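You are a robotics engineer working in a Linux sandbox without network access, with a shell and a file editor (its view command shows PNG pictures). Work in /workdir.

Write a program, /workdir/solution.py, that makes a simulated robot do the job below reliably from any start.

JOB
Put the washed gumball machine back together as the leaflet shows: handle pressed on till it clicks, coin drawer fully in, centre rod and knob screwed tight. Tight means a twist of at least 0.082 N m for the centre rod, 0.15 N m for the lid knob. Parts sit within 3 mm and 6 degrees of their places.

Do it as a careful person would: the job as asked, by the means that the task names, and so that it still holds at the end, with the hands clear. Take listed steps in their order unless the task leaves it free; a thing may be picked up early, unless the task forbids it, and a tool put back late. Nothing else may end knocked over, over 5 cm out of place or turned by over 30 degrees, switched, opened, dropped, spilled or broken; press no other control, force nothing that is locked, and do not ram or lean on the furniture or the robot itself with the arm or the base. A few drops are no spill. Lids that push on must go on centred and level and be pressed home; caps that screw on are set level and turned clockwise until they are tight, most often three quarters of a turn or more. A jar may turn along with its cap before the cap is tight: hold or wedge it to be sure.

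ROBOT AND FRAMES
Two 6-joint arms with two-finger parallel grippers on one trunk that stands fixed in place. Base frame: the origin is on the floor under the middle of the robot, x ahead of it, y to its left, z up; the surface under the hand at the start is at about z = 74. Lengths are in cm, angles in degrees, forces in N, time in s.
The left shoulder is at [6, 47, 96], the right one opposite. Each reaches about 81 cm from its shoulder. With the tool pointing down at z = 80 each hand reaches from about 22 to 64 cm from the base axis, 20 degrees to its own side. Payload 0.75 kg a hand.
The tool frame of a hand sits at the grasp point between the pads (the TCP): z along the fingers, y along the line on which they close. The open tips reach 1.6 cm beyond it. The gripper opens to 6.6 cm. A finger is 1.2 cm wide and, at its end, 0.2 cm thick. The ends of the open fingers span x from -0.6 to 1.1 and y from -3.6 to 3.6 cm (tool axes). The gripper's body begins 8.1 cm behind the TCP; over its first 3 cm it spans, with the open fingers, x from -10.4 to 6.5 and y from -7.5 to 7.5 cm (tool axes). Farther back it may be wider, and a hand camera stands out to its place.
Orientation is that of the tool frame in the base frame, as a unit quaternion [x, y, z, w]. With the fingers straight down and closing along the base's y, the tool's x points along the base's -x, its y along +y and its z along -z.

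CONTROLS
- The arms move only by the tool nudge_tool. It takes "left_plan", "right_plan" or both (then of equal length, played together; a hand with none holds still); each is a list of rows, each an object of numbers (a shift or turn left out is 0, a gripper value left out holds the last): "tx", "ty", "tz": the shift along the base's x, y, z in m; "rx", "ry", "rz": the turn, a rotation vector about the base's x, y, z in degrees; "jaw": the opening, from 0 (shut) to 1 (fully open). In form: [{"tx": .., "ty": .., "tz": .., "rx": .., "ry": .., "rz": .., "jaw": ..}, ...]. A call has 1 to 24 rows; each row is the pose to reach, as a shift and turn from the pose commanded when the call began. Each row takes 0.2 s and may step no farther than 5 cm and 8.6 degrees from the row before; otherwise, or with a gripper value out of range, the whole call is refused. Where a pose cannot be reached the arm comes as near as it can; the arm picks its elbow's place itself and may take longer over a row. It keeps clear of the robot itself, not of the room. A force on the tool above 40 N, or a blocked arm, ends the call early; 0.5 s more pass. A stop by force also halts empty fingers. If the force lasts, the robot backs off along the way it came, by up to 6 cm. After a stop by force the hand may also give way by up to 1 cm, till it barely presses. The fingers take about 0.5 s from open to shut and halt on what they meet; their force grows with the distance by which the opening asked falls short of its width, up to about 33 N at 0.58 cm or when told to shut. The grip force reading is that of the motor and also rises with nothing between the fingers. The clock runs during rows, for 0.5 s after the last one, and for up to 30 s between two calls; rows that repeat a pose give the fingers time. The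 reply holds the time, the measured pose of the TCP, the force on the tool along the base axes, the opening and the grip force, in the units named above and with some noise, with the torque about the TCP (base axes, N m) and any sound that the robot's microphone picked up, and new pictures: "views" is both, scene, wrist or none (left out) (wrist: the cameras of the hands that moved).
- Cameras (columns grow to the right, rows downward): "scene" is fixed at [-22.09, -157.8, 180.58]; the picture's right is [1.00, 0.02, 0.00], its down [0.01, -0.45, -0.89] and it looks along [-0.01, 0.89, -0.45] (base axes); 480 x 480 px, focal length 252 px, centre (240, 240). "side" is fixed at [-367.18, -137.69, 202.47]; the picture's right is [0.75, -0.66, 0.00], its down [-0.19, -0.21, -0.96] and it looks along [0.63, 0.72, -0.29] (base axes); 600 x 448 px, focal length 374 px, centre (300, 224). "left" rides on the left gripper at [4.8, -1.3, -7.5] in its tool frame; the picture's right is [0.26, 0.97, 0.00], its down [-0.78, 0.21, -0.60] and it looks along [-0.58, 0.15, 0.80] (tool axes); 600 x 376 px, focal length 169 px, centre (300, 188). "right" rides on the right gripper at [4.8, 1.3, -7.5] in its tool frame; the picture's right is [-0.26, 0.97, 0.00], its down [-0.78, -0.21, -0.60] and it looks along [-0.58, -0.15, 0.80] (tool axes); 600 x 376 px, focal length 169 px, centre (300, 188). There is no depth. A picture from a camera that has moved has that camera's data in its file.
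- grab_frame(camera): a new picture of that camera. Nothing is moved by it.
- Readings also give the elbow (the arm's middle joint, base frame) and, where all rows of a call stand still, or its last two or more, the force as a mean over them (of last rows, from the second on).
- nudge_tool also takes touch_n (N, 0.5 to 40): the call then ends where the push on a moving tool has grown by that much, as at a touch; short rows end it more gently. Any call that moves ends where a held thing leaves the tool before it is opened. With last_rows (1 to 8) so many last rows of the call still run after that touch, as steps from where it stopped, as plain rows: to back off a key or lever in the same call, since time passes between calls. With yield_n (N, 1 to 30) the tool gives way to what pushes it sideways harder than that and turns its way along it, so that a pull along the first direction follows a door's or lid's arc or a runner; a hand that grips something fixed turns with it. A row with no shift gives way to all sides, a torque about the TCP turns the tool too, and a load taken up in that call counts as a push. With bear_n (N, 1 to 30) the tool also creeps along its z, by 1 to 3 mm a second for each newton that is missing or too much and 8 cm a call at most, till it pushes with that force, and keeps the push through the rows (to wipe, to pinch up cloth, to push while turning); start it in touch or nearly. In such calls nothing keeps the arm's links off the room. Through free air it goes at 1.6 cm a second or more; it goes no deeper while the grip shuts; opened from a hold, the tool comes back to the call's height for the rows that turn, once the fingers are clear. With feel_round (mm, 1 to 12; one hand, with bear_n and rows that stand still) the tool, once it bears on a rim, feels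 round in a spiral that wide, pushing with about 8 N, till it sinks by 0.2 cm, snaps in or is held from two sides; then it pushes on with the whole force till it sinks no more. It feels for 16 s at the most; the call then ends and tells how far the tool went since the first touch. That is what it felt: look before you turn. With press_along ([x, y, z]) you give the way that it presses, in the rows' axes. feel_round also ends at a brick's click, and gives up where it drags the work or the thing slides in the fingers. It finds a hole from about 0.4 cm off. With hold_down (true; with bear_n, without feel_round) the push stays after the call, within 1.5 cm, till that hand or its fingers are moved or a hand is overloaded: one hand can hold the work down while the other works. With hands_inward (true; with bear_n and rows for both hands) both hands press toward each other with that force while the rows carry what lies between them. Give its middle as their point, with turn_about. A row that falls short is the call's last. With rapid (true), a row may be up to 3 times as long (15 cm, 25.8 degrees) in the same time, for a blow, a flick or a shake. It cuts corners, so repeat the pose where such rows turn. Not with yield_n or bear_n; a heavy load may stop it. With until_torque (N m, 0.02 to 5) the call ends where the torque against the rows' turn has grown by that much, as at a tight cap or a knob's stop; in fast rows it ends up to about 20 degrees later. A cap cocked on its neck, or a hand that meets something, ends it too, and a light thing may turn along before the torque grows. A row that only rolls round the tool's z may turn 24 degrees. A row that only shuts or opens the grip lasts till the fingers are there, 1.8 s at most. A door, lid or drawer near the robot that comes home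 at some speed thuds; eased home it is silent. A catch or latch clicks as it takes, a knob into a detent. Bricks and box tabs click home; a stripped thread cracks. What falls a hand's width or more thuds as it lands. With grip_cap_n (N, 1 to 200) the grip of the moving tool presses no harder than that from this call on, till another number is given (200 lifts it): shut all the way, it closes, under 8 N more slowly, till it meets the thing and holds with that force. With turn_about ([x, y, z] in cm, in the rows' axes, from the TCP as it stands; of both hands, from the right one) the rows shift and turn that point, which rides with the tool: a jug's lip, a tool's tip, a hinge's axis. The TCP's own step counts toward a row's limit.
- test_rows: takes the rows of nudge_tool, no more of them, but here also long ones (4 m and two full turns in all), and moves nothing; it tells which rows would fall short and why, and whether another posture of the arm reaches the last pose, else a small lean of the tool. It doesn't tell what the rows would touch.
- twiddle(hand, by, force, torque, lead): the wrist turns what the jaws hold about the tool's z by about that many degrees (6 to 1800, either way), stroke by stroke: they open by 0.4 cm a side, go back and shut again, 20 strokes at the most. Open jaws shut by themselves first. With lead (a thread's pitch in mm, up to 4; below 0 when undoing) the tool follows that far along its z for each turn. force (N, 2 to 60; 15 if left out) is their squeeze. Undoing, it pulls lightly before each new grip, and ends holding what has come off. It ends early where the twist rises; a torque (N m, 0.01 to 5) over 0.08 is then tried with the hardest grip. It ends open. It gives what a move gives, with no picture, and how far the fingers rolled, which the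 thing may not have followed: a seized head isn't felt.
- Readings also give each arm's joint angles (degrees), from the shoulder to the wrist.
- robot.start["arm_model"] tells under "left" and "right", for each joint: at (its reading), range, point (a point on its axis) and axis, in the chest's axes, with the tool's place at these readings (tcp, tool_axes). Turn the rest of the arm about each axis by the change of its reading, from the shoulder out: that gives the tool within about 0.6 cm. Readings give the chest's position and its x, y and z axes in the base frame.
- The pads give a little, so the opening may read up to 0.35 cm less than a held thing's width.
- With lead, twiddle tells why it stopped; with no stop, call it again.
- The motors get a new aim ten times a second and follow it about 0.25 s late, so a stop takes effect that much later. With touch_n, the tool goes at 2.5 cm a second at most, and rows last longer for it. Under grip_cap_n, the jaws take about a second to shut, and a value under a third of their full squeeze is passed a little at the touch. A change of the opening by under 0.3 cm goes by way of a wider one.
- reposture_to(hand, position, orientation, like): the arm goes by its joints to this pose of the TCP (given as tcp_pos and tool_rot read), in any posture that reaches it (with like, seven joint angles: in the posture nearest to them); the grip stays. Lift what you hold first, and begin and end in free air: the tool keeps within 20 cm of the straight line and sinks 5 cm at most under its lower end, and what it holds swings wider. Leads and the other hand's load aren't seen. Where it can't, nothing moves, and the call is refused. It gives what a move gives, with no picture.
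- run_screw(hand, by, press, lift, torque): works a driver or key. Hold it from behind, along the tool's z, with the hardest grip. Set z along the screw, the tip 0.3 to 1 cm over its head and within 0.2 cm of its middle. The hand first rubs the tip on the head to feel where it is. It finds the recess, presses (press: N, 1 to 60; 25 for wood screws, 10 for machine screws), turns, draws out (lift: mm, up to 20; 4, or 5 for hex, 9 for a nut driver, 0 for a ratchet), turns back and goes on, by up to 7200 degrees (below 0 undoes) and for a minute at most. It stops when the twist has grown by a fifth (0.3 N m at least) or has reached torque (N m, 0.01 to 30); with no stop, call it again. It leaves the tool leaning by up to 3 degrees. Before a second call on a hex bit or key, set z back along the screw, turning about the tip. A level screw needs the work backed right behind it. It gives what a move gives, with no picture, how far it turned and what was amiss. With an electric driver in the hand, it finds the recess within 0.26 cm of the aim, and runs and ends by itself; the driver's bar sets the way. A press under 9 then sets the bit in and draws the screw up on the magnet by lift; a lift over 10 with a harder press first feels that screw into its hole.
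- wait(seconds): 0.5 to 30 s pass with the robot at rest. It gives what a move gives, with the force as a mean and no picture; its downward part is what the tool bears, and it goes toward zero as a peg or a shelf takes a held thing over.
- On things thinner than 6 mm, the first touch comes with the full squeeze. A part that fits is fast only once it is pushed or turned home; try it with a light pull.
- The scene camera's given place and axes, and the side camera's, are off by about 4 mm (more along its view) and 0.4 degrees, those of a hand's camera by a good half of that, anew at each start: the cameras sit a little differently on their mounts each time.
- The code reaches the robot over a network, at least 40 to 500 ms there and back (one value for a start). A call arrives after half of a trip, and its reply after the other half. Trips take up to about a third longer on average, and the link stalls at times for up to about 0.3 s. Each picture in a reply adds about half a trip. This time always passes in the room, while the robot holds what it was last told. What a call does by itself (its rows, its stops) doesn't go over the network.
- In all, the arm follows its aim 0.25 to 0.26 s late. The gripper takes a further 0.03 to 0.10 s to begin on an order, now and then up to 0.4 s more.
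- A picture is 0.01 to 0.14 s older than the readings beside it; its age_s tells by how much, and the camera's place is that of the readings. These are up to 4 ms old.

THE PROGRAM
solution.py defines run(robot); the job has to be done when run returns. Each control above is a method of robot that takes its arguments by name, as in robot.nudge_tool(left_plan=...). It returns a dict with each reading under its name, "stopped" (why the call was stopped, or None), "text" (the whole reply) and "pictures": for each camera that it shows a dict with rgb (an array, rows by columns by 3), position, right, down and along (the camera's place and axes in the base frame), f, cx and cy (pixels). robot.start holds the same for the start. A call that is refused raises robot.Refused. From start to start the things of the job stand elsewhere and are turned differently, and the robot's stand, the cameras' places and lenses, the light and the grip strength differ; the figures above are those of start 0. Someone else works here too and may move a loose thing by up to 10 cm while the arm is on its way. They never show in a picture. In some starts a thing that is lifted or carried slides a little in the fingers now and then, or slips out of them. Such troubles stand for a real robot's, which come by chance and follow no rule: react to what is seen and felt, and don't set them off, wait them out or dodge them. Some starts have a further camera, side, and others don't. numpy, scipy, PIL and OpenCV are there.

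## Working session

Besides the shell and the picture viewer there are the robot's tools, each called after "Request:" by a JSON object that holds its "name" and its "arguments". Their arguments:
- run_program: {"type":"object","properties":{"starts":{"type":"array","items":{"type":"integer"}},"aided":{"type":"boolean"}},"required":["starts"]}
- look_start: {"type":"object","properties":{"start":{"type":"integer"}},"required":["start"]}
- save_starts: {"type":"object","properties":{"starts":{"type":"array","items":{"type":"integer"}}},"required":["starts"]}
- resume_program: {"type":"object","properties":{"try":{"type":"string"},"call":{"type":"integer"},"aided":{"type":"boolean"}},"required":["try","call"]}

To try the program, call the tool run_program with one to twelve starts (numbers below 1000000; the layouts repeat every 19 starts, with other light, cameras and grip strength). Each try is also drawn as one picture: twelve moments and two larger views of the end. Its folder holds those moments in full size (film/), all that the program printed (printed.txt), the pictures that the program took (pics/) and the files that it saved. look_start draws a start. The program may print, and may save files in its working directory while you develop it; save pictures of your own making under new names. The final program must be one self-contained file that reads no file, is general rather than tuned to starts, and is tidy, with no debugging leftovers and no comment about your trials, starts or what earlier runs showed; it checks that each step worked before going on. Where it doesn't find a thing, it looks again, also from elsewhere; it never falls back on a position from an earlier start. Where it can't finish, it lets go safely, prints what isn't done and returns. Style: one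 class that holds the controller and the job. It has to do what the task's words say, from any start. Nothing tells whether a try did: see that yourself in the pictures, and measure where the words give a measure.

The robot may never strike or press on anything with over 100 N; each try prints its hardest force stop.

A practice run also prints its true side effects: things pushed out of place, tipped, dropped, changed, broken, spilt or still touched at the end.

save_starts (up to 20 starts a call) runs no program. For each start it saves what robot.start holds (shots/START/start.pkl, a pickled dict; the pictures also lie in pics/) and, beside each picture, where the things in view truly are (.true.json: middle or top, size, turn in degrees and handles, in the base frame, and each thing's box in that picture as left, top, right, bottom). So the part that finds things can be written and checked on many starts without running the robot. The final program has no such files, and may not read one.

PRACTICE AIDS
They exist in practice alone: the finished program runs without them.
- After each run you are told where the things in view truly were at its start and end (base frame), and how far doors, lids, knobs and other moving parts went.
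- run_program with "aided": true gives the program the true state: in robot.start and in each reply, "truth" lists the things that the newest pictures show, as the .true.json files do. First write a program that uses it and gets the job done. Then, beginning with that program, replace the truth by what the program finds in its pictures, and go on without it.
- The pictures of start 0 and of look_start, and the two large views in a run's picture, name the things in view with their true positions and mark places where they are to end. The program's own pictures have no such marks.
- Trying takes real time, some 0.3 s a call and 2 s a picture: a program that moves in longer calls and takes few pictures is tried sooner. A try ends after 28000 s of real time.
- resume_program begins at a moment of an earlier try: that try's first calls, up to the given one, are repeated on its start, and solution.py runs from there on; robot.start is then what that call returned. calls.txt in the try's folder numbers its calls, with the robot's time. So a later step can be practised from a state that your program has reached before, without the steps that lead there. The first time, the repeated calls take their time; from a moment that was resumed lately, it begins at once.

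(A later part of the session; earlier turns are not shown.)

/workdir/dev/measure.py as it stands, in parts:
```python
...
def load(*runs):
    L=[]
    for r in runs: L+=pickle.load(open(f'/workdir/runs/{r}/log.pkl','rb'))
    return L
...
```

```bash
cd /workdir && cat src/e_vision.py src/k_finding.py
```

```text
# ---------------------------------------------------------------- pictures

def finger_shape(gap):
    """Edges of the fingers, by which a camera finds how it sits on its hand."""
    def at(s, x, z, out=0.0):
        return x, s * (gap / 2 + 0.005 + 0.097 * (1.56 - z) + out), z
    return join(*[shape for s in (1, -1) for shape in (
        lines([at(s, -2.072, -4), at(s, -0.086, 1.56), at(s, 0.829, 1.56)], -s * Y),
        lines([at(s, 0.829, 1.56, 0.407), at(s, 1.591, -2, 1.446)], X),
        lines([at(s, -1.074, -4), at(s, 0.286, -0.197)], -s * Y),
        lines([at(s, 1.034, -4), at(s, 0.697, -2.289)], -s * Y))])


FINGER_HULLS = (
    [(-0.09, 0, 1.56), (0.83, 0, 1.56), (0.83, 0.42, 1.56), (-2.1, 0.55, -4), (1.93, 0.55, -4), (1.6, 1.82, -2), (1.6, 2.3, -4)],
    [(x, y, z) for x, z in ((1.7, -3.5), (2.45, -4.2), (2.9, -5), (3.05, -5.7), (2.9, -6.4), (-1, -4)) for y in (0.6, 2.25)],
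    [(x, y, z) for x, z in ((-2.1, -3.9), (2.6, -6.3), (1.5, -8), (-2.6, -7.5)) for y in (0.5, 2.3)])


def given_pose(picture):
    return pose(picture['position'], Rotation.from_matrix(np.c_[picture['right'], picture['down'], picture['along']]).as_matrix())


def pixels(view, points):
    return points[..., :2] / np.maximum(points[..., 2:], 0.2) * view.focal + view.centre


def round_kernel(radius):
    return cv2.getStructuringElement(cv2.MORPH_ELLIPSE, (2 * radius + 1,) * 2)


def finger_mask(view, mount, gap):
    mask = np.zeros(view.image.shape[:2], np.uint8)
    for s, hull in product((1, -1), FINGER_HULLS):
        uv = pixels(view, carry(inverse(mount), (np.array(hull) + Y * gap / 2) * (1, s, 1)))
        cv2.fillConvexPoly(mask, cv2.convexHull(np.round(uv).astype(np.int32)), 1)
    mask[-28:] = 1
    mask = cv2.erode(cv2.dilate(mask, round_kernel(8)), round_kernel(5))
    return cv2.copyMakeBorder(mask[2:-2, 2:-2], 2, 2, 2, 2, cv2.BORDER_CONSTANT, value=1)


def look_up(image, uv, kind=cv2.INTER_LINEAR):
    """The image's values at any array of pixel places."""
    flat = uv.reshape(-1, uv.shape[-2], 2).astype(np.float32)
    out = cv2.remap(image, flat, None, kind, borderMode=cv2.BORDER_REPLICATE)
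    return out.reshape(uv.shape[:-1] + image.shape[2:])


def crowding(uv, normal, length):
    """How many model edges run through the picture at each edge point; together they count as one."""
    pairs = cKDTree(uv).query_pairs(7, output_type='ndarray')
    i, j = np.r_[pairs, pairs[:, ::-1]].T
    apart, reach = uv[i] - uv[j], np.clip(length[j], 1, 7)
    share = np.maximum(1 - np.abs(dot(apart, normal[j, ::-1] * (-1, 1))) / reach, 0) * np.minimum(length[j], 1)
    share *= np.exp(-0.5 * (dot(apart, normal[j]) / 1.2) ** 2) * dot(normal[i], normal[j]) ** 2
    return np.maximum(np.minimum(length, 1) + np.bincount(i, share, len(uv)), 1)


def edges_in(view, model, seen, blockers=NO_FACES):
    """The model's edge points that show when it has pose seen in the camera's frame."""
    p, t, out, facing = outline(model, inverse(seen)[:3, 3])
    points = carry(seen, p)
    uv = pixels(view, points)
    show = np.flatnonzero(facing & (points[:, 2] > 1) & (look_up(view.mask, uv, cv2.INTER_NEAREST) == 0))
    faces = np.concatenate([carry(seen, model['faces']), blockers])
    show = show[~hidden(points[show], faces, 0.06 + 2.2 * np.maximum(model['rounding'][show], 0))]
    p, points, uv = p[show], points[show], uv[show]
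    along = (pixels(view, points + 0.01 * t[show] @ seen[:3, :3].T) - uv) / 0.01
    normal = unit(along)[:, ::-1] * (-1, 1)
    pull = (np.c_[normal, -dot(normal, points[:, :2]) / points[:, 2]] * view.focal / points[:, 2:]) @ seen[:3, :3]
    sign = np.where(dot(pull, out[show]) < 0, -1, 1)[:, None]
    length = norm(along) * model['spacing'][show]
    return SimpleNamespace(uv=uv, normal=normal * sign, slope=np.c_[pull, np.radians(np.cross(p, pull))] * sign,
                           weight=np.minimum(length / 4, 1) / crowding(uv, normal, length), contrast=model['contrast'],
                           share=len(show) / max(facing.sum(), 1))


def contrast_across(view, edges, offsets, width):
    """How fast the colour changes along each edge point's normal."""
    line = edges.uv[:, None] + offsets[:, None] * edges.normal[:, None]
    along = edges.normal[:, None, ::-1] * (-1, 1)
    colours = np.mean([look_up(view.image, line + k * along, cv2.INTER_CUBIC) for k in np.linspace(-width, width, 4)], 0)
    change = norm(np.gradient(colours, offsets, axis=1)) / 1.73 / edges.contrast
    return change * (look_up(view.mask, line, cv2.INTER_NEAREST) == 0)


def nearest_edges(view, edges, reach):
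    """For each edge point, how far along its normal the picture has an edge, and how clear that is."""
    offsets = np.arange(-reach - 3, reach + 3.01, 0.5)
    change = contrast_across(view, edges, offsets, 1.5)
    peak = (change >= cv2.dilate(change, np.ones((1, 3)))) & (change > 0.45 * cv2.dilate(change, np.ones((1, 9))))
    peak &= np.abs(offsets) <= reach + 0.5
    best = (peak * change / (change + 2) * np.exp(-0.5 * (offsets / (0.6 * reach)) ** 2)).argmax(1).clip(1, len(offsets) - 2)
    a, b, c = (change[np.arange(len(best)), best + k] for k in (-1, 0, 1))
    found = peak[np.arange(len(best)), best] & (a > 0) & (c > 0)
    return offsets[best] + found * 0.25 * (a - c) / np.minimum(a - 2 * b + c, -1e-6), found * b ** 2 / (b ** 2 + 1)


def rough_fit(view, model, seen, doubt, blockers):
    """Searches the whole range of doubt (a covariance) for the poses whose edges lie best on the picture's."""
    edges = edges_in(view, model, seen, blockers)
    if len(edges.uv) < 12:
        return [seen]
    values, vectors = np.linalg.eigh(doubt)
    root = vectors * np.sqrt(np.maximum(values, 0))
    keep = np.linspace(0, len(edges.uv) - 1, min(len(edges.uv), 220)).astype(int)
    slope, weight = (edges.slope @ root)[keep], edges.weight[keep] / edges.weight[keep].sum()
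    scatter = np.percentile(norm(slope), 80)
    if scatter < 1:
        return [seen]
    reach = int(np.clip(3.5 * scatter, 6, 70))
    change = contrast_across(view, edges, np.arange(-reach, reach + 1.), 2.5)[keep]
    change = change ** 2 / (change ** 2 + 4)
    change -= 0.7 * cv2.blur(change, (13, 1))
    random = np.random.default_rng(0)
    tries = random.normal(size=(5000, 6)) * 1.2
    for blur in [b for b in (6, 4, 2.7, 1.8) if b < scatter / 2.5] + [1.2, 0.8, 0.6]:
        soft = cv2.GaussianBlur(cv2.dilate(change, np.ones((1, 2 * int(blur) + 1))), (0, 0), sigmaX=blur, sigmaY=0.01)
        soft[:, [0, -1]] = 0
        at = np.clip(np.rint(tries @ slope.T).astype(int) + reach, 0, 2 * reach)
        best = tries[np.argsort(0.004 * dot(tries, tries) - soft[np.arange(len(keep)), at] @ weight)[:80]]
        nearby = np.linalg.cholesky(np.linalg.inv((slope.T * weight) @ slope / (0.45 * blur) ** 2 + 8 * np.eye(6)))
        tries = np.r_[best, np.repeat(best, 25, 0) + random.normal(size=(2000, 6)) @ nearby.T]
    rivals = [b for b in best if np.sqrt(((slope @ (b - best[0])) ** 2) @ weight) > 2]
    return [moved(seen, root @ b) for b in [best[0]] + rivals[:1]]


def judged(view, model, seen, blockers, penalty=0):
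    """How well a pose agrees with the picture. Worth is the share of its edges that fit, less a penalty; evidence is
    their amount beyond chance, by which poses are compared."""
    edges = edges_in(view, model, seen, blockers)
    weight, worth = edges.weight.sum(), -1
    if weight > 5:
        miss, clear = nearest_edges(view, edges, 1.5)
        worth = (clear * np.exp(-0.5 * (miss / 0.7) ** 2)) @ edges.weight / weight - penalty
    return SimpleNamespace(seen=seen, worth=worth, weight=weight, evidence=(worth - 0.3) * max(weight, 5), share=edges.share,
                           knowledge=np.zeros((6, 6)))


def convincing(found):
    return found.worth > 0.33 + 0.6 / np.sqrt(found.weight + 1)


def fine_fit(view, model, seen, expected, doubt, blockers):
    """Pulls the pose onto the nearest edges; also gives what the picture tells of it (knowledge)."""
    prior, knowledge = np.linalg.inv(doubt + spread(0.002, 0.01)), np.zeros((6, 6))
    for reach in (5, 3.5, 2.5, 2, 1.5):
        edges = edges_in(view, model, seen, blockers)
        if edges.weight.sum() < 5:
            break
        miss, clear = nearest_edges(view, edges, reach)
        weight = edges.weight * clear / (1 + (miss / (0.35 * reach)) ** 2)
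        weight *= 1 / 0.35 ** 2 / np.sqrt(1 + edges.weight.sum() / 20)
        knowledge = (edges.slope.T * weight) @ edges.slope
        seen = moved(seen, np.linalg.solve(knowledge + prior, edges.slope.T @ (weight * miss) + prior @ step_between(seen, expected)))
    away = step_between(expected, seen)
    found = judged(view, model, seen, blockers, 0.004 * away @ prior @ away)
    found.knowledge = knowledge
    return found


def fit(view, model, expected, doubt, blockers=NO_FACES):
    """The model's pose in the camera's frame, given where it is expected and the doubt of that."""
    starts = rough_fit(view, model, expected, doubt, blockers)
    if np.abs(step_between(expected, starts[0]) / np.repeat([0.3, 2], 3)).max() > 1:
        starts += rough_fit(view, model, starts[0], doubt * 0.1, blockers)[:1]
    if starts[0] is not expected:
        starts.append(expected)
    return max((fine_fit(view, model, s, expected, doubt, blockers) for s in starts), key=lambda found: found.evidence)


def clearness(view, camera, places):
    """How well a camera with this pose would show each place: from 0 (hidden, far or at a slant) to 1."""
    points = carry(inverse(camera), places)
    free = (look_up(view.mask, pixels(view, points), cv2.INTER_NEAREST) == 0) & (points[..., 2] > 5)
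    return free * np.clip((58 - norm(points)) / 28, 0, 1) * (camera[..., 2:3, 3] - TABLE) / norm(points)


# ---------------------------------------------------------------- the table from above
# Maps have one value for each cell of the table. A tint is a colour's brightness, redness and blueness beside the table's.

CELL = 0.5
CELLS = np.stack(np.meshgrid(np.arange(10, 92, CELL), np.arange(-76, 76, CELL), [TABLE], indexing='ij'), -1)[:, :, 0]
WORK_AREA = (np.abs(CELLS[..., 0] - 50) < 30) & (np.abs(CELLS[..., 1]) < 66)


def look(tint, tolerance, height, radius, hole=0.0):
    """How a part looks from above: a disc of this tint at this height."""
    return SimpleNamespace(tint=np.array(tint), tolerance=np.array(tolerance), height=height, radius=radius, hole=hole)


RED, BLACK, CHROME = ((-0.85, 0.95, 0.05), (0.9, 0.5, 0.15)), ((-1.6, 0, 0), (0.7, 0.15, 0.15)), ((-0.7, 0, 0), (0.45, 0.1, 0.1))
LOOKS = dict(body=look(*RED, 6, 6.5), lid=look(*RED, 1, 4.5), baffle=look((-0.75, -0.6, -0.5), (0.6, 0.3, 0.25), 0.3, 4.6),
             ring=look(*BLACK, 1, 5.6, 4), wheel=look((0.17, 0.012, -0.04), (0.15, 0.04, 0.022), 1, 4.6),
             rest=look((-0.55, 0.2, -0.33), (0.4, 0.08, 0.1), 0.7, 3.2), drawer=look(*BLACK, 1.5, 3),
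             globe=look((-0.1, -0.045, -0.012), (0.3, 0.025, 0.03), 4.5, 6), plate=look((-0.5, 0.15, -0.8), (0.8, 0.25, 0.6), 1.6, 1.2),
             knob=look((-0.6, 0.25, -0.9), (0.8, 0.25, 0.45), 1, 1.3), handle=look((-1.3, 0, 0), (0.65, 0.15, 0.15), 1.6, 1.3),
             chute=look(*CHROME, 1.2, 2.2))


def tints(view, camera):
    """The picture's tints; the table's own colour is taken from its middle, and its brightness locally."""
    colours = np.log(view.image + 8)
    tint = np.dstack([colours.mean(2), colours[..., 0] - colours[..., 1], colours[..., 2] - colours[..., 1]])
    middle = CELLS[(np.abs(CELLS[..., 0] - 52) < 20) & (np.abs(CELLS[..., 1] - 3) < 40)][::3]
    samples = look_up(tint, pixels(view, carry(inverse(camera), middle)))[clearness(view, camera, middle) > 0]
    if len(samples) < 50:
        return np.full_like(tint, np.nan)
    typical = samples[::len(samples) // 50 or 1]
    alike = (np.abs(samples - typical[:, None]) < (0.3, 0.02, 0.02)).all(-1)
    tint -= np.median(samples[alike[alike.sum(1).argmax()]], 0)
    table = ((np.abs(tint) < (0.45, 0.025, 0.025)).all(-1) & (view.mask == 0)).astype(np.float32)
    tint[..., 0] -= cv2.blur(tint[..., 0] * table, (91, 91)) / (cv2.blur(table, (91, 91)) + 0.02)
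    return tint


def looks_bare(tint):
    return (np.abs(tint) < (0.45, 0.03, 0.03)).all(-1)


def around(place, radius):
    return norm(CELLS[..., :2] - place[:2]) < radius


def disc_mean(values, radius, hole=0.0):
    offsets = norm(np.stack(np.meshgrid(*[np.arange(-24, 25) * CELL] * 2), -1))
    kernel = np.clip((radius - offsets) / CELL + 0.5, 0, 1) * (offsets >= hole)
    return cv2.filter2D(values, -1, kernel / kernel.sum())


def silhouette(view, model, seen):
    mask = np.zeros(view.mask.shape, np.uint8)
    points = carry(seen, outline(model, inverse(seen)[:3, 3])[0])
    if points[:, 2].min() > 2:
        cv2.fillConvexPoly(mask, cv2.convexHull(np.round(pixels(view, points)).astype(np.int32)), 1)
    return cv2.dilate(mask, round_kernel(3))

    # ------------------------------------------------------------ finding the parts

    def coverage(self, places):
        return sum((clearness(view, self.camera(view), places) for view in self.views), np.zeros(len(places)))

    def overlook(self, arm, places):
        """Takes a picture from above, from where it adds most to what was seen of these places on the table."""
        self.park(self.other(arm))
        x, y, z, azimuth, roll, lean = self.random.uniform((20, -55, 20, 0, 0, 0), (68, 55, 34, 360, 360, 40), (6000, 6)).T
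        tools = shift(x, y, TABLE + z) @ spin(Z, azimuth) @ spin(Y, 180 + lean) @ spin(Z, roll)
        q = postures(arm.side, tools)[0]
        tools, q = tools[leeway(q) > 6], q[leeway(q) > 6]
        gain = clearness(arm.lens, tools @ self.mount(arm), places) @ np.exp(-1.2 * self.coverage(places))
        cost = 0.25 * self.effort(arm, q) - 4 * np.log(gain + 1e-3)
        cost[self.clearance(arm, q, self.balls(arm, 0), self.obstacles())[1].min(1) < 4] = np.inf
        self.travel(arm, q[cost.argmin()], 0)
        self.views.append(self.picture(arm))

    def from_above(self, view, height=0.0, without=None):
        """Maps of a picture's tints at a height above the table, and of their weight, which is zero where known parts show."""
        camera = self.camera(view)
        if not hasattr(view, 'tints'):
            view.tints = tints(view, camera)
        cells = CELLS + Z * (height + self.estimate[36] - TABLE)
        uv = pixels(view, carry(inverse(camera), cells))
        covered = np.zeros_like(view.mask)
        for name in self.lying() + self.fitted * (without != 'body'):
            if name not in (without, 'globe', 'ring', *self.lost):
                covered |= silhouette(view, PARTS[name].model, inverse(camera) @ self.where(name))
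        weight = clearness(view, camera, cells) ** 2 * np.isfinite(view.tints[0, 0, 0])
        return np.nan_to_num(look_up(view.tints, uv)), weight * (look_up(covered, uv, cv2.INTER_NEAREST) == 0)

    def likely_places(self, name, within):
        """The places in a map at which the pictures look most like the part, with their likeness."""
        kind, match, other, seen = LOOKS[name], 0, 0, 0.03
        for view in self.views:
            tint, weight = self.from_above(view, kind.height, name)
            match += weight * np.exp(-0.5 * norm((tint - kind.tint) / kind.tolerance) ** 4)
            other += weight * (norm(tint / (0.6, 0.12, 0.12)) > 1)
            seen += weight
        match, other = match / seen, np.maximum((3 if PARTS[name].reach < 4 else 1) * match, other) / seen
        likeness = disc_mean(match, kind.radius, kind.hole) - disc_mean(other, PARTS[name].reach + 3, PARTS[name].reach + 0.8)
        peaks = within & (likeness > 0.02) & (likeness >= cv2.dilate(likeness, round_kernel(6)))
        best = np.argsort(-likeness[peaks])[:4]
        return list(zip(CELLS[peaks][best], likeness[peaks][best]))

    def examine(self, name, place):
        """Fits the part near a place in the clearest pictures, turned every way. Gives the best turn and its fits."""
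        part, doubt = PARTS[name], (0.3 if name == 'rod' else 1.2 if name in ('body', 'globe', 'plate') else 0.7)
        place = np.r_[place[:2], TABLE]
        self.new_spot(name, pose(place), (doubt, doubt, 9), shift(z=0.9 * (name == 'rod')))
        near = place + np.outer([1, -1, 0, 0], X * part.reach) / 2 + np.outer([0, 0, 1, -1], Y * part.reach) / 2 + Z
        clear = np.array([clearness(view, self.camera(view), near).mean() for view in self.views])
        options = [SimpleNamespace(angle=a, fits=[], evidence=0) for a in np.arange(0, part.period or 1, 30)]
        for view in [self.views[k] for k in np.argsort(-clear)[:3] if clear[k] > 0.25 * clear.max()]:
            (seen,), (unsure,) = self.foresee(self.arms[view.side], view.read[None], name)
            blockers = self.blockers(view, name, seen)
            for option in options:
                turned = spin(Z, option.angle)
                found = fit(view, self.model_of(name), seen @ turned, seen_from(turned, unsure + seen_from(seen, READING_NOISE)), blockers)
                if found.worth > -0.5:
                    option.angle += heading(inverse(seen @ turned) @ found.seen) / (len(option.fits) + 1)
                    option.evidence += found.evidence
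                    option.fits.append((view, found))
            ranked, options = sorted(options, key=lambda option: -option.evidence), []
            for option in ranked:
                if len(options) < 5 and all(abs(wrap(option.angle - o.angle, part.period or 360)) > 12 for o in options):
                    options.append(option)
        best = options[0]
        best.worth = np.average([0] + [f.worth for _, f in best.fits], weights=[8] + [f.weight for _, f in best.fits])
        best.place = pose(place) @ spin(Z, best.angle)
        best.sure = best.worth > 0.45 and (name == 'rod' or all(o.evidence < 0.87 * best.evidence for o in options[1:]))
        return best

    def identify(self, name, within):
        """Looks for a part in the pictures at hand and gives it a spot if it is there. Tells whether that is beyond doubt."""
        old, results = self.spots.get(name), []
        for other in self.lying():
            if other not in (name, *self.lost):
                within = within & ~around(self.where(other)[:3, 3], 0.6 * (PARTS[other].reach + PARTS[name].reach))
        places = self.likely_places(name, within) if name != 'rod' else [(self.where('rest')[:3, 3], 1)]
        if old and within[around(self.where(name)[:3, 3], 1)].any() and all(norm((place - self.where(name)[:3, 3])[:2]) > 1.5 for place, _ in places):
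            places.append((self.where(name)[:3, 3], 0.1))
        for place, likeness in places:
            bonus = 0.5 * min(likeness, 0.5)
            if not results or 0.8 + bonus > max(result.score for result in results):
                results.append(self.examine(name, place))
                results[-1].score = results[-1].worth + bonus
        best = max(results, key=lambda result: result.score, default=None)
        if best is None or best.worth < 0.33:
            self.spots.pop(name, None)
            if old:
                self.spots[name] = old
            return False
        self.new_spot(name, best.place @ self.spots[name].lie, (2, 2, 12))
        self.lost.discard(name)
        if PARTS[name].period == 360:
            self.turn_evidence[name] = np.array([12., 0, 0, 0])
        for view, found in best.fits:
            if convincing(found):
                self.record(view, name, found)
        return best.sure

    def survey(self):
        """Looks over the table and finds the parts; doubtful ones count as lost, to be looked for more closely."""
        for arm in self.arms.values():
            half = (np.abs(CELLS[..., 0] - 50) < 30) & (np.abs(CELLS[..., 1] + 28 * SIDES[arm.side]) < 34)
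            for _ in range(6):
                self.overlook(arm, CELLS[::8, ::8][half[::8, ::8]])
        self.lost = {name for name in (*LOOKS, 'rod') if not (name in LOOKS or 'rest' in self.spots) or not self.identify(name, WORK_AREA)}

    def find(self, name):
        """Looks for a lost part: first near its last place, then ever more widely."""
        last = self.where(name)[:3, 3] if name in self.spots else self.where('rest')[:3, 3] if name == 'rod' else None
        allowed = WORK_AREA & (sum(around(place, 5) for other, place in self.absences if other == name) < 2)
        if name == self.under_way and name in self.homes and norm(last[:2] - self.where('body')[:2, 3]) < SWEEP + 4:
            if allowed[around(last, 1)].any() and self.find_in_machine(name):
                return
        for radius in (8, 14, 14, 14, 24, 24, 24, 24) * (last is not None) + (200,) * 10:
            if name not in self.lost and radius > 14:
                break
            area = WORK_AREA & (last is None or around(last, radius))
            places = CELLS[area][::1 + area.sum() // 300]
            least_seen = places[(self.coverage(places) + 0.01 * norm(places - places.mean(0))).argmin()]
            self.overlook(self.arms['left' if least_seen[1] > 0 else 'right'], places)
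            if self.identify(name, allowed & (last is None or around(last, radius + 6))):
                break
        if name in self.lost:
            self.absences = []
            raise RuntimeError('the %s is nowhere to be seen' % PARTS[name].title)
        if name == 'rest' and 'rod' in self.lying():
            self.lost.add('rod')

    def map_table(self):
        """Works out where things may be put down, and blocks off the other things that stand on the table."""
        bare, strange, seen = 0, 0, 0.003
        for view in self.views:
            tint, weight = self.from_above(view)
            bare += weight * looks_bare(tint)
            strange += weight * (norm(tint / (1.3, 0.5, 0.75)) > 1)
            seen += weight
        profile = bare[:, 90:-90].sum(1) / seen[:, 90:-90].sum(1)
        edge = np.convolve(profile, np.repeat([1, -1], 8), 'same')[:60].argmax()
        zones = [np.any([around(self.where(name)[:3, 3], PARTS[name].reach + extra) for name in self.spots], 0) for extra in (1.5, 4)]
        free = cv2.morphologyEx(((bare > 0.5 * seen) | zones[0]).astype(np.uint8), cv2.MORPH_CLOSE, round_kernel(6))
        things = ((strange > 0.6 * seen) & ~zones[1]).astype(np.uint8)
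        free[:edge + 1] = things[:edge + 3] = 0
        self.table_room = CELL * cv2.distanceTransform(free, cv2.DIST_L2, 5)
        self.backdrop, self.unknown = shift(max(self.where(name)[0, 3] for name in self.spots) + 9, 0, TABLE) @ spin(Y, 25), []
        things = cv2.morphologyEx(things, cv2.MORPH_OPEN, round_kernel(3))
        for height, cells in ((4, things), (10.5, cv2.erode(things, round_kernel(8)))):
            for i, j in product(range(0, cells.shape[0], 24), range(0, cells.shape[1], 24)):
                tile = CELLS[i:i + 24, j:j + 24][cells[i:i + 24, j:j + 24] > 0]
                if len(tile) > 8:
                    self.unknown.append(solid(*np.transpose([tile.min(0), tile.max(0)])[:2], (TABLE, TABLE + height)))

    def watch(self, view, but):
        """Notes the parts that are no longer at their places, where the picture shows bare table."""
        camera, tint = self.camera(view), None
        for name in set(self.lying()) & set(LOOKS) - self.lost - {but}:
            kind, place = LOOKS[name], self.where(name)
            points = carry(place, arc(max(0.6 * kind.radius, kind.hole + 0.7), kind.height, pieces=16))
            if not self.in_machine(name) and norm((place - camera)[:3, 3]) < 36 and (clearness(view, camera, points) > 0.25).mean() > 0.8:
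                tint = tints(view, camera) if tint is None else tint
                if looks_bare(look_up(tint, pixels(view, carry(inverse(camera), points)))).mean() > 0.6 and self.measure(view, name) is None:
                    self.lost.add(name)
                    self.views = []

    def calibrate(self, arm):
        """Looks at the body from the postures that tell most about the arm's errors."""
        self.park(self.other(arm))
        done = []
        for _ in range(3):
            q = self.viewpoints(arm, carry(self.where('body'), 5 * Z), [19, 24, 32], [35, 50, 65, 80], margin=3)[0]
            q = q[self.random.permutation(len(q))[:120]]
            if not len(q):
                return
            seen, doubt = self.foresee(arm, self.readings_for(arm, q), 'body')
            noise = np.array([seen_from(s, READING_NOISE) + spread(0.02, 0.1) for s in seen])
            gain = np.log(np.linalg.det(np.eye(6) + np.linalg.inv(noise) @ doubt))
            done.append(q[(self.effort(arm, q) - gain + 0.15 * norm(seen[:, :3, 3]) + sum(5 * (norm(q - d) < 40) for d in done)).argmin()])
            self.travel(arm, done[-1])
            self.sight(arm, 'body')
            for name in set(self.lying()) - self.lost - {'body'}:
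                if norm((self.where(name) - self.camera(arm.view))[:3, 3]) < 28:
                    self.measure(arm.view, name)
```

```bash
cd /workdir && cat dev/mk.sh dev/devbase.py dev/common.py dev/xw.py dev/sub.py; ls runs | tail -25; ls runs/031_start50
```

```text
#!/bin/bash
cd /workdir; cat src/[a-y]_*.py dev/devbase.py dev/common.py dev/$1.py > solution.py; python -c "import ast;ast.parse(open('solution.py').read())"


# ======== development only
import pickle, sys, time, traceback
np.set_printoptions(precision=2, suppress=True, linewidth=220)
NAMES={'gumball machine body':'body','coin drawer':'drawer','gumball chute':'chute','coin plate':'plate','turning handle':'handle','dispensing wheel':'wheel','baffle plate':'baffle','centre rod':'rod','globe ring':'ring','gumball globe':'globe','globe lid':'lid','lid knob':'knob','rod rest':'rest','leaflet':'leaflet'}
_LOG=[]; _REC=[]; _WR=[]; _OUT=[]; _DEV=SimpleNamespace(me=None,calls=0,truth={},pics=0)
def note(*a):
    me=_DEV.me
    _OUT.append('[%d c%d p%d] '%(me.reply['time_s'] if me and hasattr(me,'reply') else 0,_DEV.calls,_DEV.pics)+' '.join(('%.2f'%x if isinstance(x,(float,np.floating)) else str(x)) for x in a))
def true_pose(t):
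    n=NAMES.get(t['name'],t['name'])
    return pose((t['centre'][0],t['centre'][1],t['foot_top_z'][0]))@spin(Z,t['yaw'])@shift(0,.4*(n=='body'))
class Spy:
    def __init__(s,robot): s.r=robot; s.start=robot.start; s.Refused=robot.Refused; s.keep(robot.start)
    def keep(s,r):
        for t in r.get('truth') or []: _DEV.truth[NAMES.get(t['name'],t['name'])]=t
        _DEV.now={NAMES.get(t['name'],t['name']):t for t in r.get('truth') or []}
    def __getattr__(s,k):
        def f(*a,**kw):
            _DEV.calls+=1
            r=getattr(s.r,k)(*a,**kw)
            if k=='grab_frame':
                s.keep(r); _DEV.pics+=1; _DEV.rgb=r['pictures'][kw['camera']]
            extra=[l for l in r['text'].split('\n') if l and not l.startswith(('time_s','left_','right_','chest','left joints','right joints','truth','stops so far','head pan'))]
            if k!='grab_frame' and (extra or r['stopped']): note('  <%s>'%k,(' / '.join(extra) or r['stopped']).replace('(the readings are from after the stop)','')[:300])
            return r
        return f
_fit=fit
def fit(view,model,expected,doubt,blockers=NO_FACES):
    if sys._getframe(1).f_code.co_name=='examine': return _fit(view,model,expected,doubt,blockers)
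    t=time.process_time(); f=_fit(view,model,expected,doubt,blockers)
    me=_DEV.me; name=next((k for k,p in PARTS.items() if p.model is model),'machine' if model is getattr(me,'machine',None) else 'other')
    if hasattr(view,'entry'):
        view.entry['fits'].append(dict(name=name,fitted=list(me.fitted),expected=expected,doubt=doubt,seen=f.seen,score=f.worth,worth=f.worth,evidence=f.evidence,blockers=blockers.astype('f2'),uv=edges_in(view,model,f.seen,blockers).uv.astype('f4'),knowledge=f.knowledge))
    note('   fit',name,'pic',getattr(view,'number',-1),'score',f.worth,'weight',f.weight,'share',f.share,'off',step_between(expected,f.seen),'sd',np.sqrt(np.diag(doubt)).round(1))
    return f
class Dev(Assembler):
    def __init__(self,robot):
        _DEV.me=self; super().__init__(robot)
    def picture(self,arm):
        view=super().picture(arm); view.number=len(_LOG)
        view.entry=dict(side=arm.side,rgb=cv2.imencode('.png',_DEV.rgb['rgb'])[1],f=view.focal,centre=view.centre,read=view.read,gap=arm.gap,mount=self.mount(arm),camera=self.camera(view),truth=_DEV.now,fits=[],held=arm.held,hold=getattr(arm,'hold',None),call=_DEV.calls,lead=arm.aim-arm.read)
        _LOG.append(view.entry); return view
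    def learn_friction(self,arm,way,shortfall,distance):
        _REC.append(dict(side=arm.side,way=way,short=shortfall,dist=distance,read=arm.read,fr=arm.friction.copy(),g=gravity_loads(arm.side,arm.read),held=arm.held)); super().learn_friction(arm,way,shortfall,distance)
    def send(self,arm,*a,**k):
        ok=super().send(arm,*a,**k); _WR.append(dict(side=arm.side,rows=np.array(a[0],'f4'),aim=arm.aim,read=arm.read,known=arm.aim_known,F=self.reply[arm.side+'_contact_force'],M=self.reply[arm.side+'_moment'],held=arm.held,ok=ok,call=_DEV.calls)); return ok
    def offset(self,job,point=(0,0,0)):
        o=super().offset(job,point); note('     offset',sys._getframe(1).f_code.co_name,o,rotvec(inverse(job.body)@self.tool(job.arm)@job.arm.hold@inverse(job.seat)).round(1),(np.array(self.reply[job.arm.side+'_contact_force'])@job.body[:3,:3]).round(0)); return o
    def report(self,trouble):
        tb=traceback.extract_tb(trouble.__traceback__); note('TROUBLE',trouble,' < '.join('%s'%f.name for f in tb[::-1][:5])); print('T%d'%self.reply['time_s'],trouble)
    def roll(self,arm,angle,*a,**k):
        b=arm.read[5]; r=super().roll(arm,angle,*a,**k)
        if sys._getframe(1).f_code.co_name=='screw': note('    roll',angle,k,r,abs(arm.read[5]-b),'gap',arm.gap,'m',-np.array(self.reply[arm.side+'_moment'])@self.tool(arm)[:3,2])
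        return r
    def stroke(self,arm):
        a=arm.read[5]; r=super().stroke(arm); note('    stroke',r,abs(arm.read[5]-a),'z',self.tool(arm)[2,3]-self.estimate[36],'gap',arm.gap); return r
    def move(self,name,plan):
        note('MOVE',name,plan.cost,getattr(plan,'target',np.eye(4))[:2,3]); super().move(name,plan); self.tell(name)
    def drag(self,plan):
        e=plan.way[-1]; note('DRAG',plan.arm.side,e[:2,3],heading(e),plan.cost); super().drag(plan); note('  now',self.where('body')[:2,3],heading(self.where('body'))); self.tell('body')
    def take(self,name,plan):
        note('  take',name,plan.arm.side,'lean',plan.grasp.lean,'cost',getattr(plan,'cost',0)); super().take(name,plan); note('    gap',plan.arm.gap,'of',plan.grasp.width)
    def fetch(self,name):
        job=super().fetch(name); note('  fetched',name,'hold',step_between(inverse(job.grasp.tool)@spin(Z,job.grasp.about),job.arm.hold)); return job
    def inspect(self,arm,name,*a):
        r=super().inspect(arm,name,*a); note('  inspected',name,r); trel(name); return r
    def find(self,name):
        note('FIND',name); super().find(name); note('  found',self.where(name)[:3,3],heading(self.where(name))); self.tell(name)
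    def identify(self,name,within):
        r=super().identify(name,within); t=_DEV.truth.get(name)
        if name in self.spots and t and name not in self.lost:
            d=step_between(true_pose(t),self.where(name)); a=abs(wrap(d[5],PARTS[name].period)) if PARTS[name].period and name!='rod' else 0
            if norm(d[:2])>2.5 or a>10 or not r: note('  identify',name,r,d)
        else: note('  identify',name,r)
        return r
    def lose(self,name,why):
        note('  gaps',[a.gap for a in self.arms.values()]); super().lose(name,why)
    def stir(self,*a):
        note('    stir'); super().stir(*a)
    def install(self,name,*a):
        note('INSTALL',name); super().install(name,*a); note('DONE',name)
    def from_truth(self):
        for n,t in _DEV.truth.items():
            if n in PARTS and n not in self.spots: self.new_spot(n,true_pose(t),(.5,.5,4),lie=shift(z=.9*(n=='rod')))
    def tell(self,*names):
        for n in names:
            t=_DEV.now.get(n)
            if t: note('   truth',n,t['centre'],'yaw',t['yaw'],'tilt',t['tilt'],t['foot_top_z'])
def checkpoint(label,**extra):
    me=_DEV.me; note('CHECKPOINT',label,'call',_DEV.calls)
    pickle.dump((_DEV.calls,_DEV.truth,{k:v for k,v in me.__dict__.items() if k not in('robot','reply') and not callable(v)},extra),open('cp_%s.pkl'%label,'wb'))
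def restore(robot,path):
    import glob
    me=Dev.__new__(Dev); _DEV.me=me; _DEV.calls,_DEV.truth,state,_DEV.extra=pickle.load(open(glob.glob('/workdir/runs/'+path+'.pkl')[0],'rb')); me.__dict__.update(state); me.robot=Spy(robot)
    if 'right_tcp_pos' in robot.start: me.take_readings(robot.start)
    else: me.take_readings(me.robot.wait(seconds=.5))
    return me
def dev_run(robot,job,resume=None):
    t0=time.time(); me=None
    try:
        me=restore(robot,resume) if resume else Dev(Spy(robot)); job(me)
    except Exception: note('EXC',' < '.join('%s:%d'%(f.name,f.lineno) for f in traceback.extract_tb(sys.exc_info()[2])[::-1]),repr(sys.exc_info()[1])); print('EXC',repr(sys.exc_info()[1]))
    note('real',time.time()-t0,'cpu',time.process_time())
    open('notes.txt','w').write('\n'.join(_OUT)+'\n')
    pickle.dump(dict(log=_LOG,rec=_REC,wr=_WR,state=me and {k:v for k,v in me.__dict__.items() if k not in('robot','machine','reply','survey','views') and not callable(v)}),open('log.pkl','wb'))
def area(me):
    P=np.array([me.where(n)[:2,3] for n in me.spots]); a,b=P.min(0)-5,P.max(0)+5; a[0]=min(a[0],24); me.work_area=np.array([a,(b[0]-8,a[1]),(b[0]-8,b[1]),(a[0],b[1])],np.float32)
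def true_backdrop(t): return shift(t['centre'][0]-7,0,74)@spin(Y,25)

def trel(name):
    b,t=_DEV.now.get('body'),_DEV.now.get(name)
    if b and t: note('      TRUE',name,'in body',carry(inverse(true_pose(b)),t['centre']),'yaw',wrap(t['yaw']-b['yaw']),'tilt',t['tilt'],'body',b['centre'],b['yaw'],b['tilt'])
def run(robot): dev_run(robot,lambda me:me.work())
def _p(f): return '/workdir/'+f if '/' in f else '/workdir/src/%s.py'%f
def sub(f,a,b,c=1):
    f=_p(f); s=open(f).read(); assert a in s,(f,a[:70]); open(f,'w').write(s.replace(a,b,c))
def cut(f,a,b,new):
    f=_p(f); s=open(f).read(); i=s.index(a); j=s.index(b,i+1) if b else len(s); open(f,'w').write(s[:i]+new+s[j:])
028_start0
028_start1
028_start3
028_start4
029_start0
029_start1
029_start10
029_start11
029_start2
029_start3
029_start5
029_start7
029_start8
029_start9
030_start11
031_start38
031_start44
031_start49
031_start50
031_start51
031_start52
031_start53
031_start54
031_start55
031_start56
calls.txt
film
film.png
log.pkl
notes.txt
pics
printed.txt
solution.py
```

```bash
cd /workdir && export OMP_NUM_THREADS=1; cat > /tmp/f50.py <<'E'
import pickle,numpy as np
np.set_printoptions(precision=2,suppress=True,linewidth=220)
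d=pickle.load(open('runs/031_start50/log.pkl','rb'))
prev=None
for k,r in enumerate(d['rec']):
    if r['side']=='right' and (np.abs(r['short']).max()>1.0):
        print(k,'short',r['short'],'fr',r['fr'][:,0],'read',r['read'].round(0),r['held'])
        prev=(prev or 0)+1
        if prev>12: break
for k,w in enumerate(d['wr']):
    if w['side']=='right' and np.abs(w['aim']-w['read']).max()>3:
        print(k,w['call'],'aim-read',w['aim']-w['read'],w['known'],w['ok'],w['held'],w['read'].round(0))
        prev+=1
        if prev>30: break
E
python /tmp/f50.py; grep -n -E "out of reach|short" runs/031_start*/notes.txt | cut -c1-330 | head -30
```

```text
26 short [ 1.64 -0.72 -1.37 -1.38  2.    2.83] fr [-0.02  0.26 -0.31  0.01  0.13 -0.06] read [  33.   39.   73.    2.   69. -106.] None
27 short [ 1.44 -0.84 -1.51 -1.37  1.95  2.97] fr [ 0.07 -0.04 -0.53 -0.15  0.25  0.03] read [  33.   40.   74.    2.   66. -106.] None
28 short [ 1.29 -0.03 -0.56 -0.99  1.63  2.59] fr [ 0.27 -0.31 -0.75 -0.3   0.39  0.2 ] read [  33.   41.   74.    2.   64. -105.] None
29 short [ 0.93  0.02 -0.65 -0.93  2.04  2.4 ] fr [ 0.4  -0.32 -0.98 -0.42  0.52  0.33] read [  33.   41.   74.    2.   64. -106.] None
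30 short [ 0.86  0.02 -0.26 -1.01  1.23  2.36] fr [ 0.51 -0.32 -1.16 -0.52  0.71  0.43] read [  33.   41.   74.    2.   64. -106.] None
31 short [ 0.64  0.   -0.22 -0.82  1.23  2.25] fr [ 0.61 -0.32 -1.24 -0.61  0.85  0.53] read [  34.   41.   74.    2.   64. -106.] None
32 short [ 0.58 -0.03  0.35 -0.7   0.79  2.32] fr [ 0.69 -0.32 -1.3  -0.7   0.96  0.61] read [  34.   41.   74.    2.   65. -106.] None
33 short [ 0.59  0.01 -0.51 -0.54  0.78  2.08] fr [ 0.78 -0.32 -1.2  -0.78  1.07  0.7 ] read [  34.   41.   74.    2.   65. -105.] None
34 short [-0.14 -1.38  1.64  1.52  0.97  0.47] fr [ 0.86 -0.32 -1.4  -0.85  1.17  0.78] read [-12.  62.  42.   1. 100.   9.] None
35 short [-0.26 -0.08  0.5   1.39  1.51  0.46] fr [ 0.83 -0.66 -1.17 -0.72  1.29  0.85] read [-11.  60.  49.   1.  94.   9.] None
36 short [ 0.04 -0.45  0.99  1.25  0.85  0.36] fr [ 0.78 -0.7  -0.96 -0.6   1.46  0.93] read [-12.  60.  53.   1.  91.  10.] None
37 short [-0.3   0.    0.47  1.15  0.69  0.32] fr [ 0.79 -0.88 -0.75 -0.48  1.61  1.  ] read [-11.  60.  53.   1.  92.  10.] None
38 short [-0.08  0.    0.52  1.06  0.38  0.15] fr [ 0.73 -0.88 -0.6  -0.37  1.76  1.05] read [-11.  60.  53.   1.  92.  10.] None
34 71 aim-read [ 0.52 -0.02 -6.4  -0.16  2.97  1.45] True True None [ 41.  68.  22.  -2. 105. 172.]
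44 85 aim-read [ 2.7  -1.05 -2.94 -0.09  3.43  2.77] True True body [ 38.  37.  81.   1.  59. -76.]
45 87 aim-read [ 3.42 -0.72 -3.49  0.98  3.12  1.98] True True body [ 43.  36.  84.  -2.  57. -47.]
46 89 aim-read [ 2.9  -0.92 -3.38  0.38  3.39  1.66] True True body [ 47.  36.  84.  -4.  55. -42.]
47 90 aim-read [ 1.25 -1.21 -2.73 -1.32  3.22  1.55] True True body [ 46.  35.  85.  -4.  53. -43.]
48 91 aim-read [ 1.44 -1.19 -2.81 -1.17  4.05  2.6 ] True True None [ 46.  35.  85.  -4.  52. -44.]
49 92 aim-read [ 1.13 -1.02 -3.61 -0.93  4.41  2.41] True True None [ 46.  30.  87.  -3.  54. -46.]
50 94 aim-read [ 0.72 -3.35 -0.06  0.69  2.28  1.25] True True None [-12.  62.  42.   1. 100.   9.]
60 107 aim-read [ 0.6  -3.25  0.54  1.12  0.52  1.25] True True drawer [15. 42. 90. 33. 53. 81.]
61 109 aim-read [ 0.53 -3.1   0.4   1.4   0.67  1.21] True True drawer [20. 42. 86. 23. 55. 89.]
84 134 aim-read [ 0.88 -3.23  0.23  1.32  0.4   1.45] True True drawer [18. 42. 88. 34. 54. 83.]
86 138 aim-read [ 0.92 -3.25  0.72  1.25  0.59  1.48] True True drawer [20. 43. 90. 42. 50. 81.]
88 142 aim-read [ 1.07 -3.07  0.34  1.11  0.37  1.14] True True drawer [23. 43. 87. 38. 50. 87.]
92 148 aim-read [ 0.73 -3.61  0.95  1.57  0.94  1.26] True True None [-15.  36.  96.  29.  66.  52.]
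93 150 aim-read [ 0.54 -3.61  0.86  1.22  1.28  1.3 ] True True None [-13.  38.  98.  31.  63.  51.]
94 152 aim-read [ 0.37 -3.49  0.85  1.32  1.41  1.16] True True None [-12.  39.  99.  32.  60.  51.]
95 153 aim-read [ 0.5  -3.38  0.81  1.48  1.05  0.96] True True None [-12.  39.  99.  32.  61.  51.]
96 154 aim-read [ 0.5  -3.4   0.89  1.38  1.03  1.06] True True None [-12.  39.  99.  32.  61.  51.]
runs/031_start49/notes.txt:170:[327 c127 p39] TROUBLE the coin drawer is out of reach move < move < fetch < fetch < bring_in
runs/031_start49/notes.txt:188:[375 c138 p42] TROUBLE the coin drawer is out of reach move < move < fetch < fetch < bring_in
runs/031_start49/notes.txt:194:[396 c141 p42] TROUBLE the coin drawer is out of reach move < move < fetch < fetch < bring_in
runs/031_start49/notes.txt:200:[410 c144 p42] TROUBLE the coin drawer is out of reach move < move < fetch < fetch < bring_in
runs/031_start49/notes.txt:221:[474 c158 p47] TROUBLE the coin drawer is out of reach move < move < fetch < fetch < bring_in
runs/031_start49/notes.txt:227:[495 c161 p47] TROUBLE the coin drawer is out of reach move < move < fetch < fetch < bring_in
runs/031_start49/notes.txt:233:[509 c164 p47] TROUBLE the coin drawer is out of reach move < move < fetch < fetch < bring_in
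runs/031_start50/notes.txt:44:[205 c68 p24]   <nudge_tool> right hand out of reach, approached as far as the arm can: row 3 (row 3: joint 6 at its end (1 is at the shoulder); short by 0.8 cm and 1.0 degrees)
```

```bash
cd /workdir && for s in 38 44 49 50 51 52 53 54 55 56; do echo "== $s"; grep -v -E "head pan|   fit " runs/031_start$s/notes.txt | grep -B4 -A3 -E "slipped out|not in the hand" | grep -v -E "^--|gaps|FIND|identify" | cut -c1-210; done
```

```text
== 38
[1682 c748 p177]     stroke False 1.51 z 22.92 gap 2.47
[1683 c749 p177]     roll 45 {} True 44.38 gap 1.96 m 0.07
[1683 c750 p177]   <reposture_to> stopped (right hand): the held thing left the tool; the commanded pose is now the measured one
[1685 c750 p177] TROUBLE the lid knob slipped out of the fingers lose < lose < command < reposture < follow
[1694 c756 p178]   inspected knob [-0.05  0.11 -0.07  2.27 -1.17  3.22]
[1694 c756 p178]       TRUE knob in body [ 0.04  0.02 21.8 ] yaw -167.00 tilt 0 body [33.1, -4.7, 78.5] 50.00 0
== 44
[1002 c491 p121]     gap 1.02 of 0.45
[1005 c493 p122]   fetched ring hold [-0.17  0.32 -0.42  3.   -1.93 -0.45]
[1005 c494 p122]   <nudge_tool> stopped in row 9 (left hand): the held thing left the tool; the commanded pose is now the measured one
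[1009 c494 p122] TROUBLE the globe ring slipped out of the fingers lose < lose < command < send < send
[1019 c500 p123]   found [52.76 30.66 73.97] 0.02
[1019 c500 p123]    truth ring [52.7, 30.5, 74.8] yaw -167.00 tilt 0 [74.0, 75.6]
== 49
== 50
== 51
[437 c191 p57]   take plate right lean 10.00 cost 1.44
[462 c199 p59]     gap 2.88 of 3.00
[465 c202 p60]   <nudge_tool> stopped in row 17 (right hand): the held thing left the tool; the commanded pose is now the measured one
[469 c202 p60] TROUBLE the coin plate slipped out of the fingers lose < lose < command < send < send
[478 c208 p61]   found [ 38.79 -29.12  73.93] 51.33
[478 c208 p61]    truth plate [39.2, -29.5, 74.8] yaw 50.00 tilt 0 [74.0, 75.7]
== 52
[1064 c477 p123]   take ring left lean 30.00 cost 2.39
[1094 c489 p125]     gap 0.35 of 0.45
[1094 c490 p125]   <nudge_tool> stopped in row 9 (left hand): the held thing left the tool; the commanded pose is now the measured one
[1096 c490 p125] TROUBLE the globe ring slipped out of the fingers lose < lose < command < send < send
[1106 c496 p126]   found [68.44 43.78 73.58] 0.54
[1106 c496 p126]    truth ring [68.6, 44.2, 74.8] yaw -100.00 tilt 0 [74.0, 75.6]
== 53
[387 c160 p50]    truth chute [34.3, -46.5, 75.7] yaw 48.00 tilt 0 [74.0, 77.4]
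[387 c160 p50]   take chute right lean 25.00 cost 0.89
[398 c166 p52]     gap 3.12 of 3.10
[401 c167 p52] TROUBLE the chute slipped out of the fingers lose < lose < command < send < send
[401 c168 p52]   <reposture_to> stopped (right hand): the held thing left the tool; the commanded pose is now the measured one
[410 c174 p53]   found [ 34.39 -47.01  73.86] 51.89
== 54
[164 c51 p19] MOVE wheel 1.86 [35.78 28.64]
[164 c51 p19]   take wheel left lean 10.00 cost 1.86
[195 c59 p21]     gap 2.66 of 2.78
[198 c60 p21] TROUBLE the dispensing wheel slipped out of the fingers lose < lose < command < send < send
[207 c66 p22]   found [50.11 10.47 73.8 ] 57.11
[207 c66 p22]    truth wheel [49.7, 10.9, 75.0] yaw 177.00 tilt 0 [74.0, 76.0]
[207 c66 p22] MOVE wheel 1.91 [33.78 30.46]
[207 c66 p22]   take wheel left lean 10.00 cost 1.91
[228 c74 p24]     gap 2.70 of 2.78
[237 c78 p25] TROUBLE the dispensing wheel slipped out of the fingers lose < lose < command < send < send
[246 c84 p26]   found [33.7   9.45 73.81] -85.09
[246 c84 p26]    truth body [33.0, 9.8, 78.5] yaw -84.00 tilt 0 [74.0, 83.0]
== 55
[624 c278 p76]   take plate right lean 40.00 cost 1.09
[647 c289 p78]     gap 2.90 of 3.00
[647 c290 p78]   <nudge_tool> stopped in row 9 (right hand): the held thing left the tool; the commanded pose is now the measured one
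[649 c290 p78] TROUBLE the coin plate slipped out of the fingers lose < lose < command < send < send
[659 c296 p79]   found [ 33.69 -26.88  73.54] -155.31
[659 c296 p79]    truth plate [34.1, -26.4, 74.8] yaw -155.00 tilt 0 [74.0, 75.7]
== 56
[1418 c691 p166]   <nudge_tool> stopped in row 3 (left hand): the force on the tool passed its limit at 40 N ; the commanded pose is now the measured one
[1420 c693 p166]   <nudge_tool> stopped in row 6 (left hand): the force on the tool passed its limit at 40 N ; the commanded pose is now the measured one
[1425 c696 p166]   <nudge_tool> stopped in row 5 (left hand): the force on the tool passed its limit at 40 N ; the commanded pose is now the measured one
[1427 c697 p167] TROUBLE the globe ring is not in the hand lose < lose < check_held < sight < review
```

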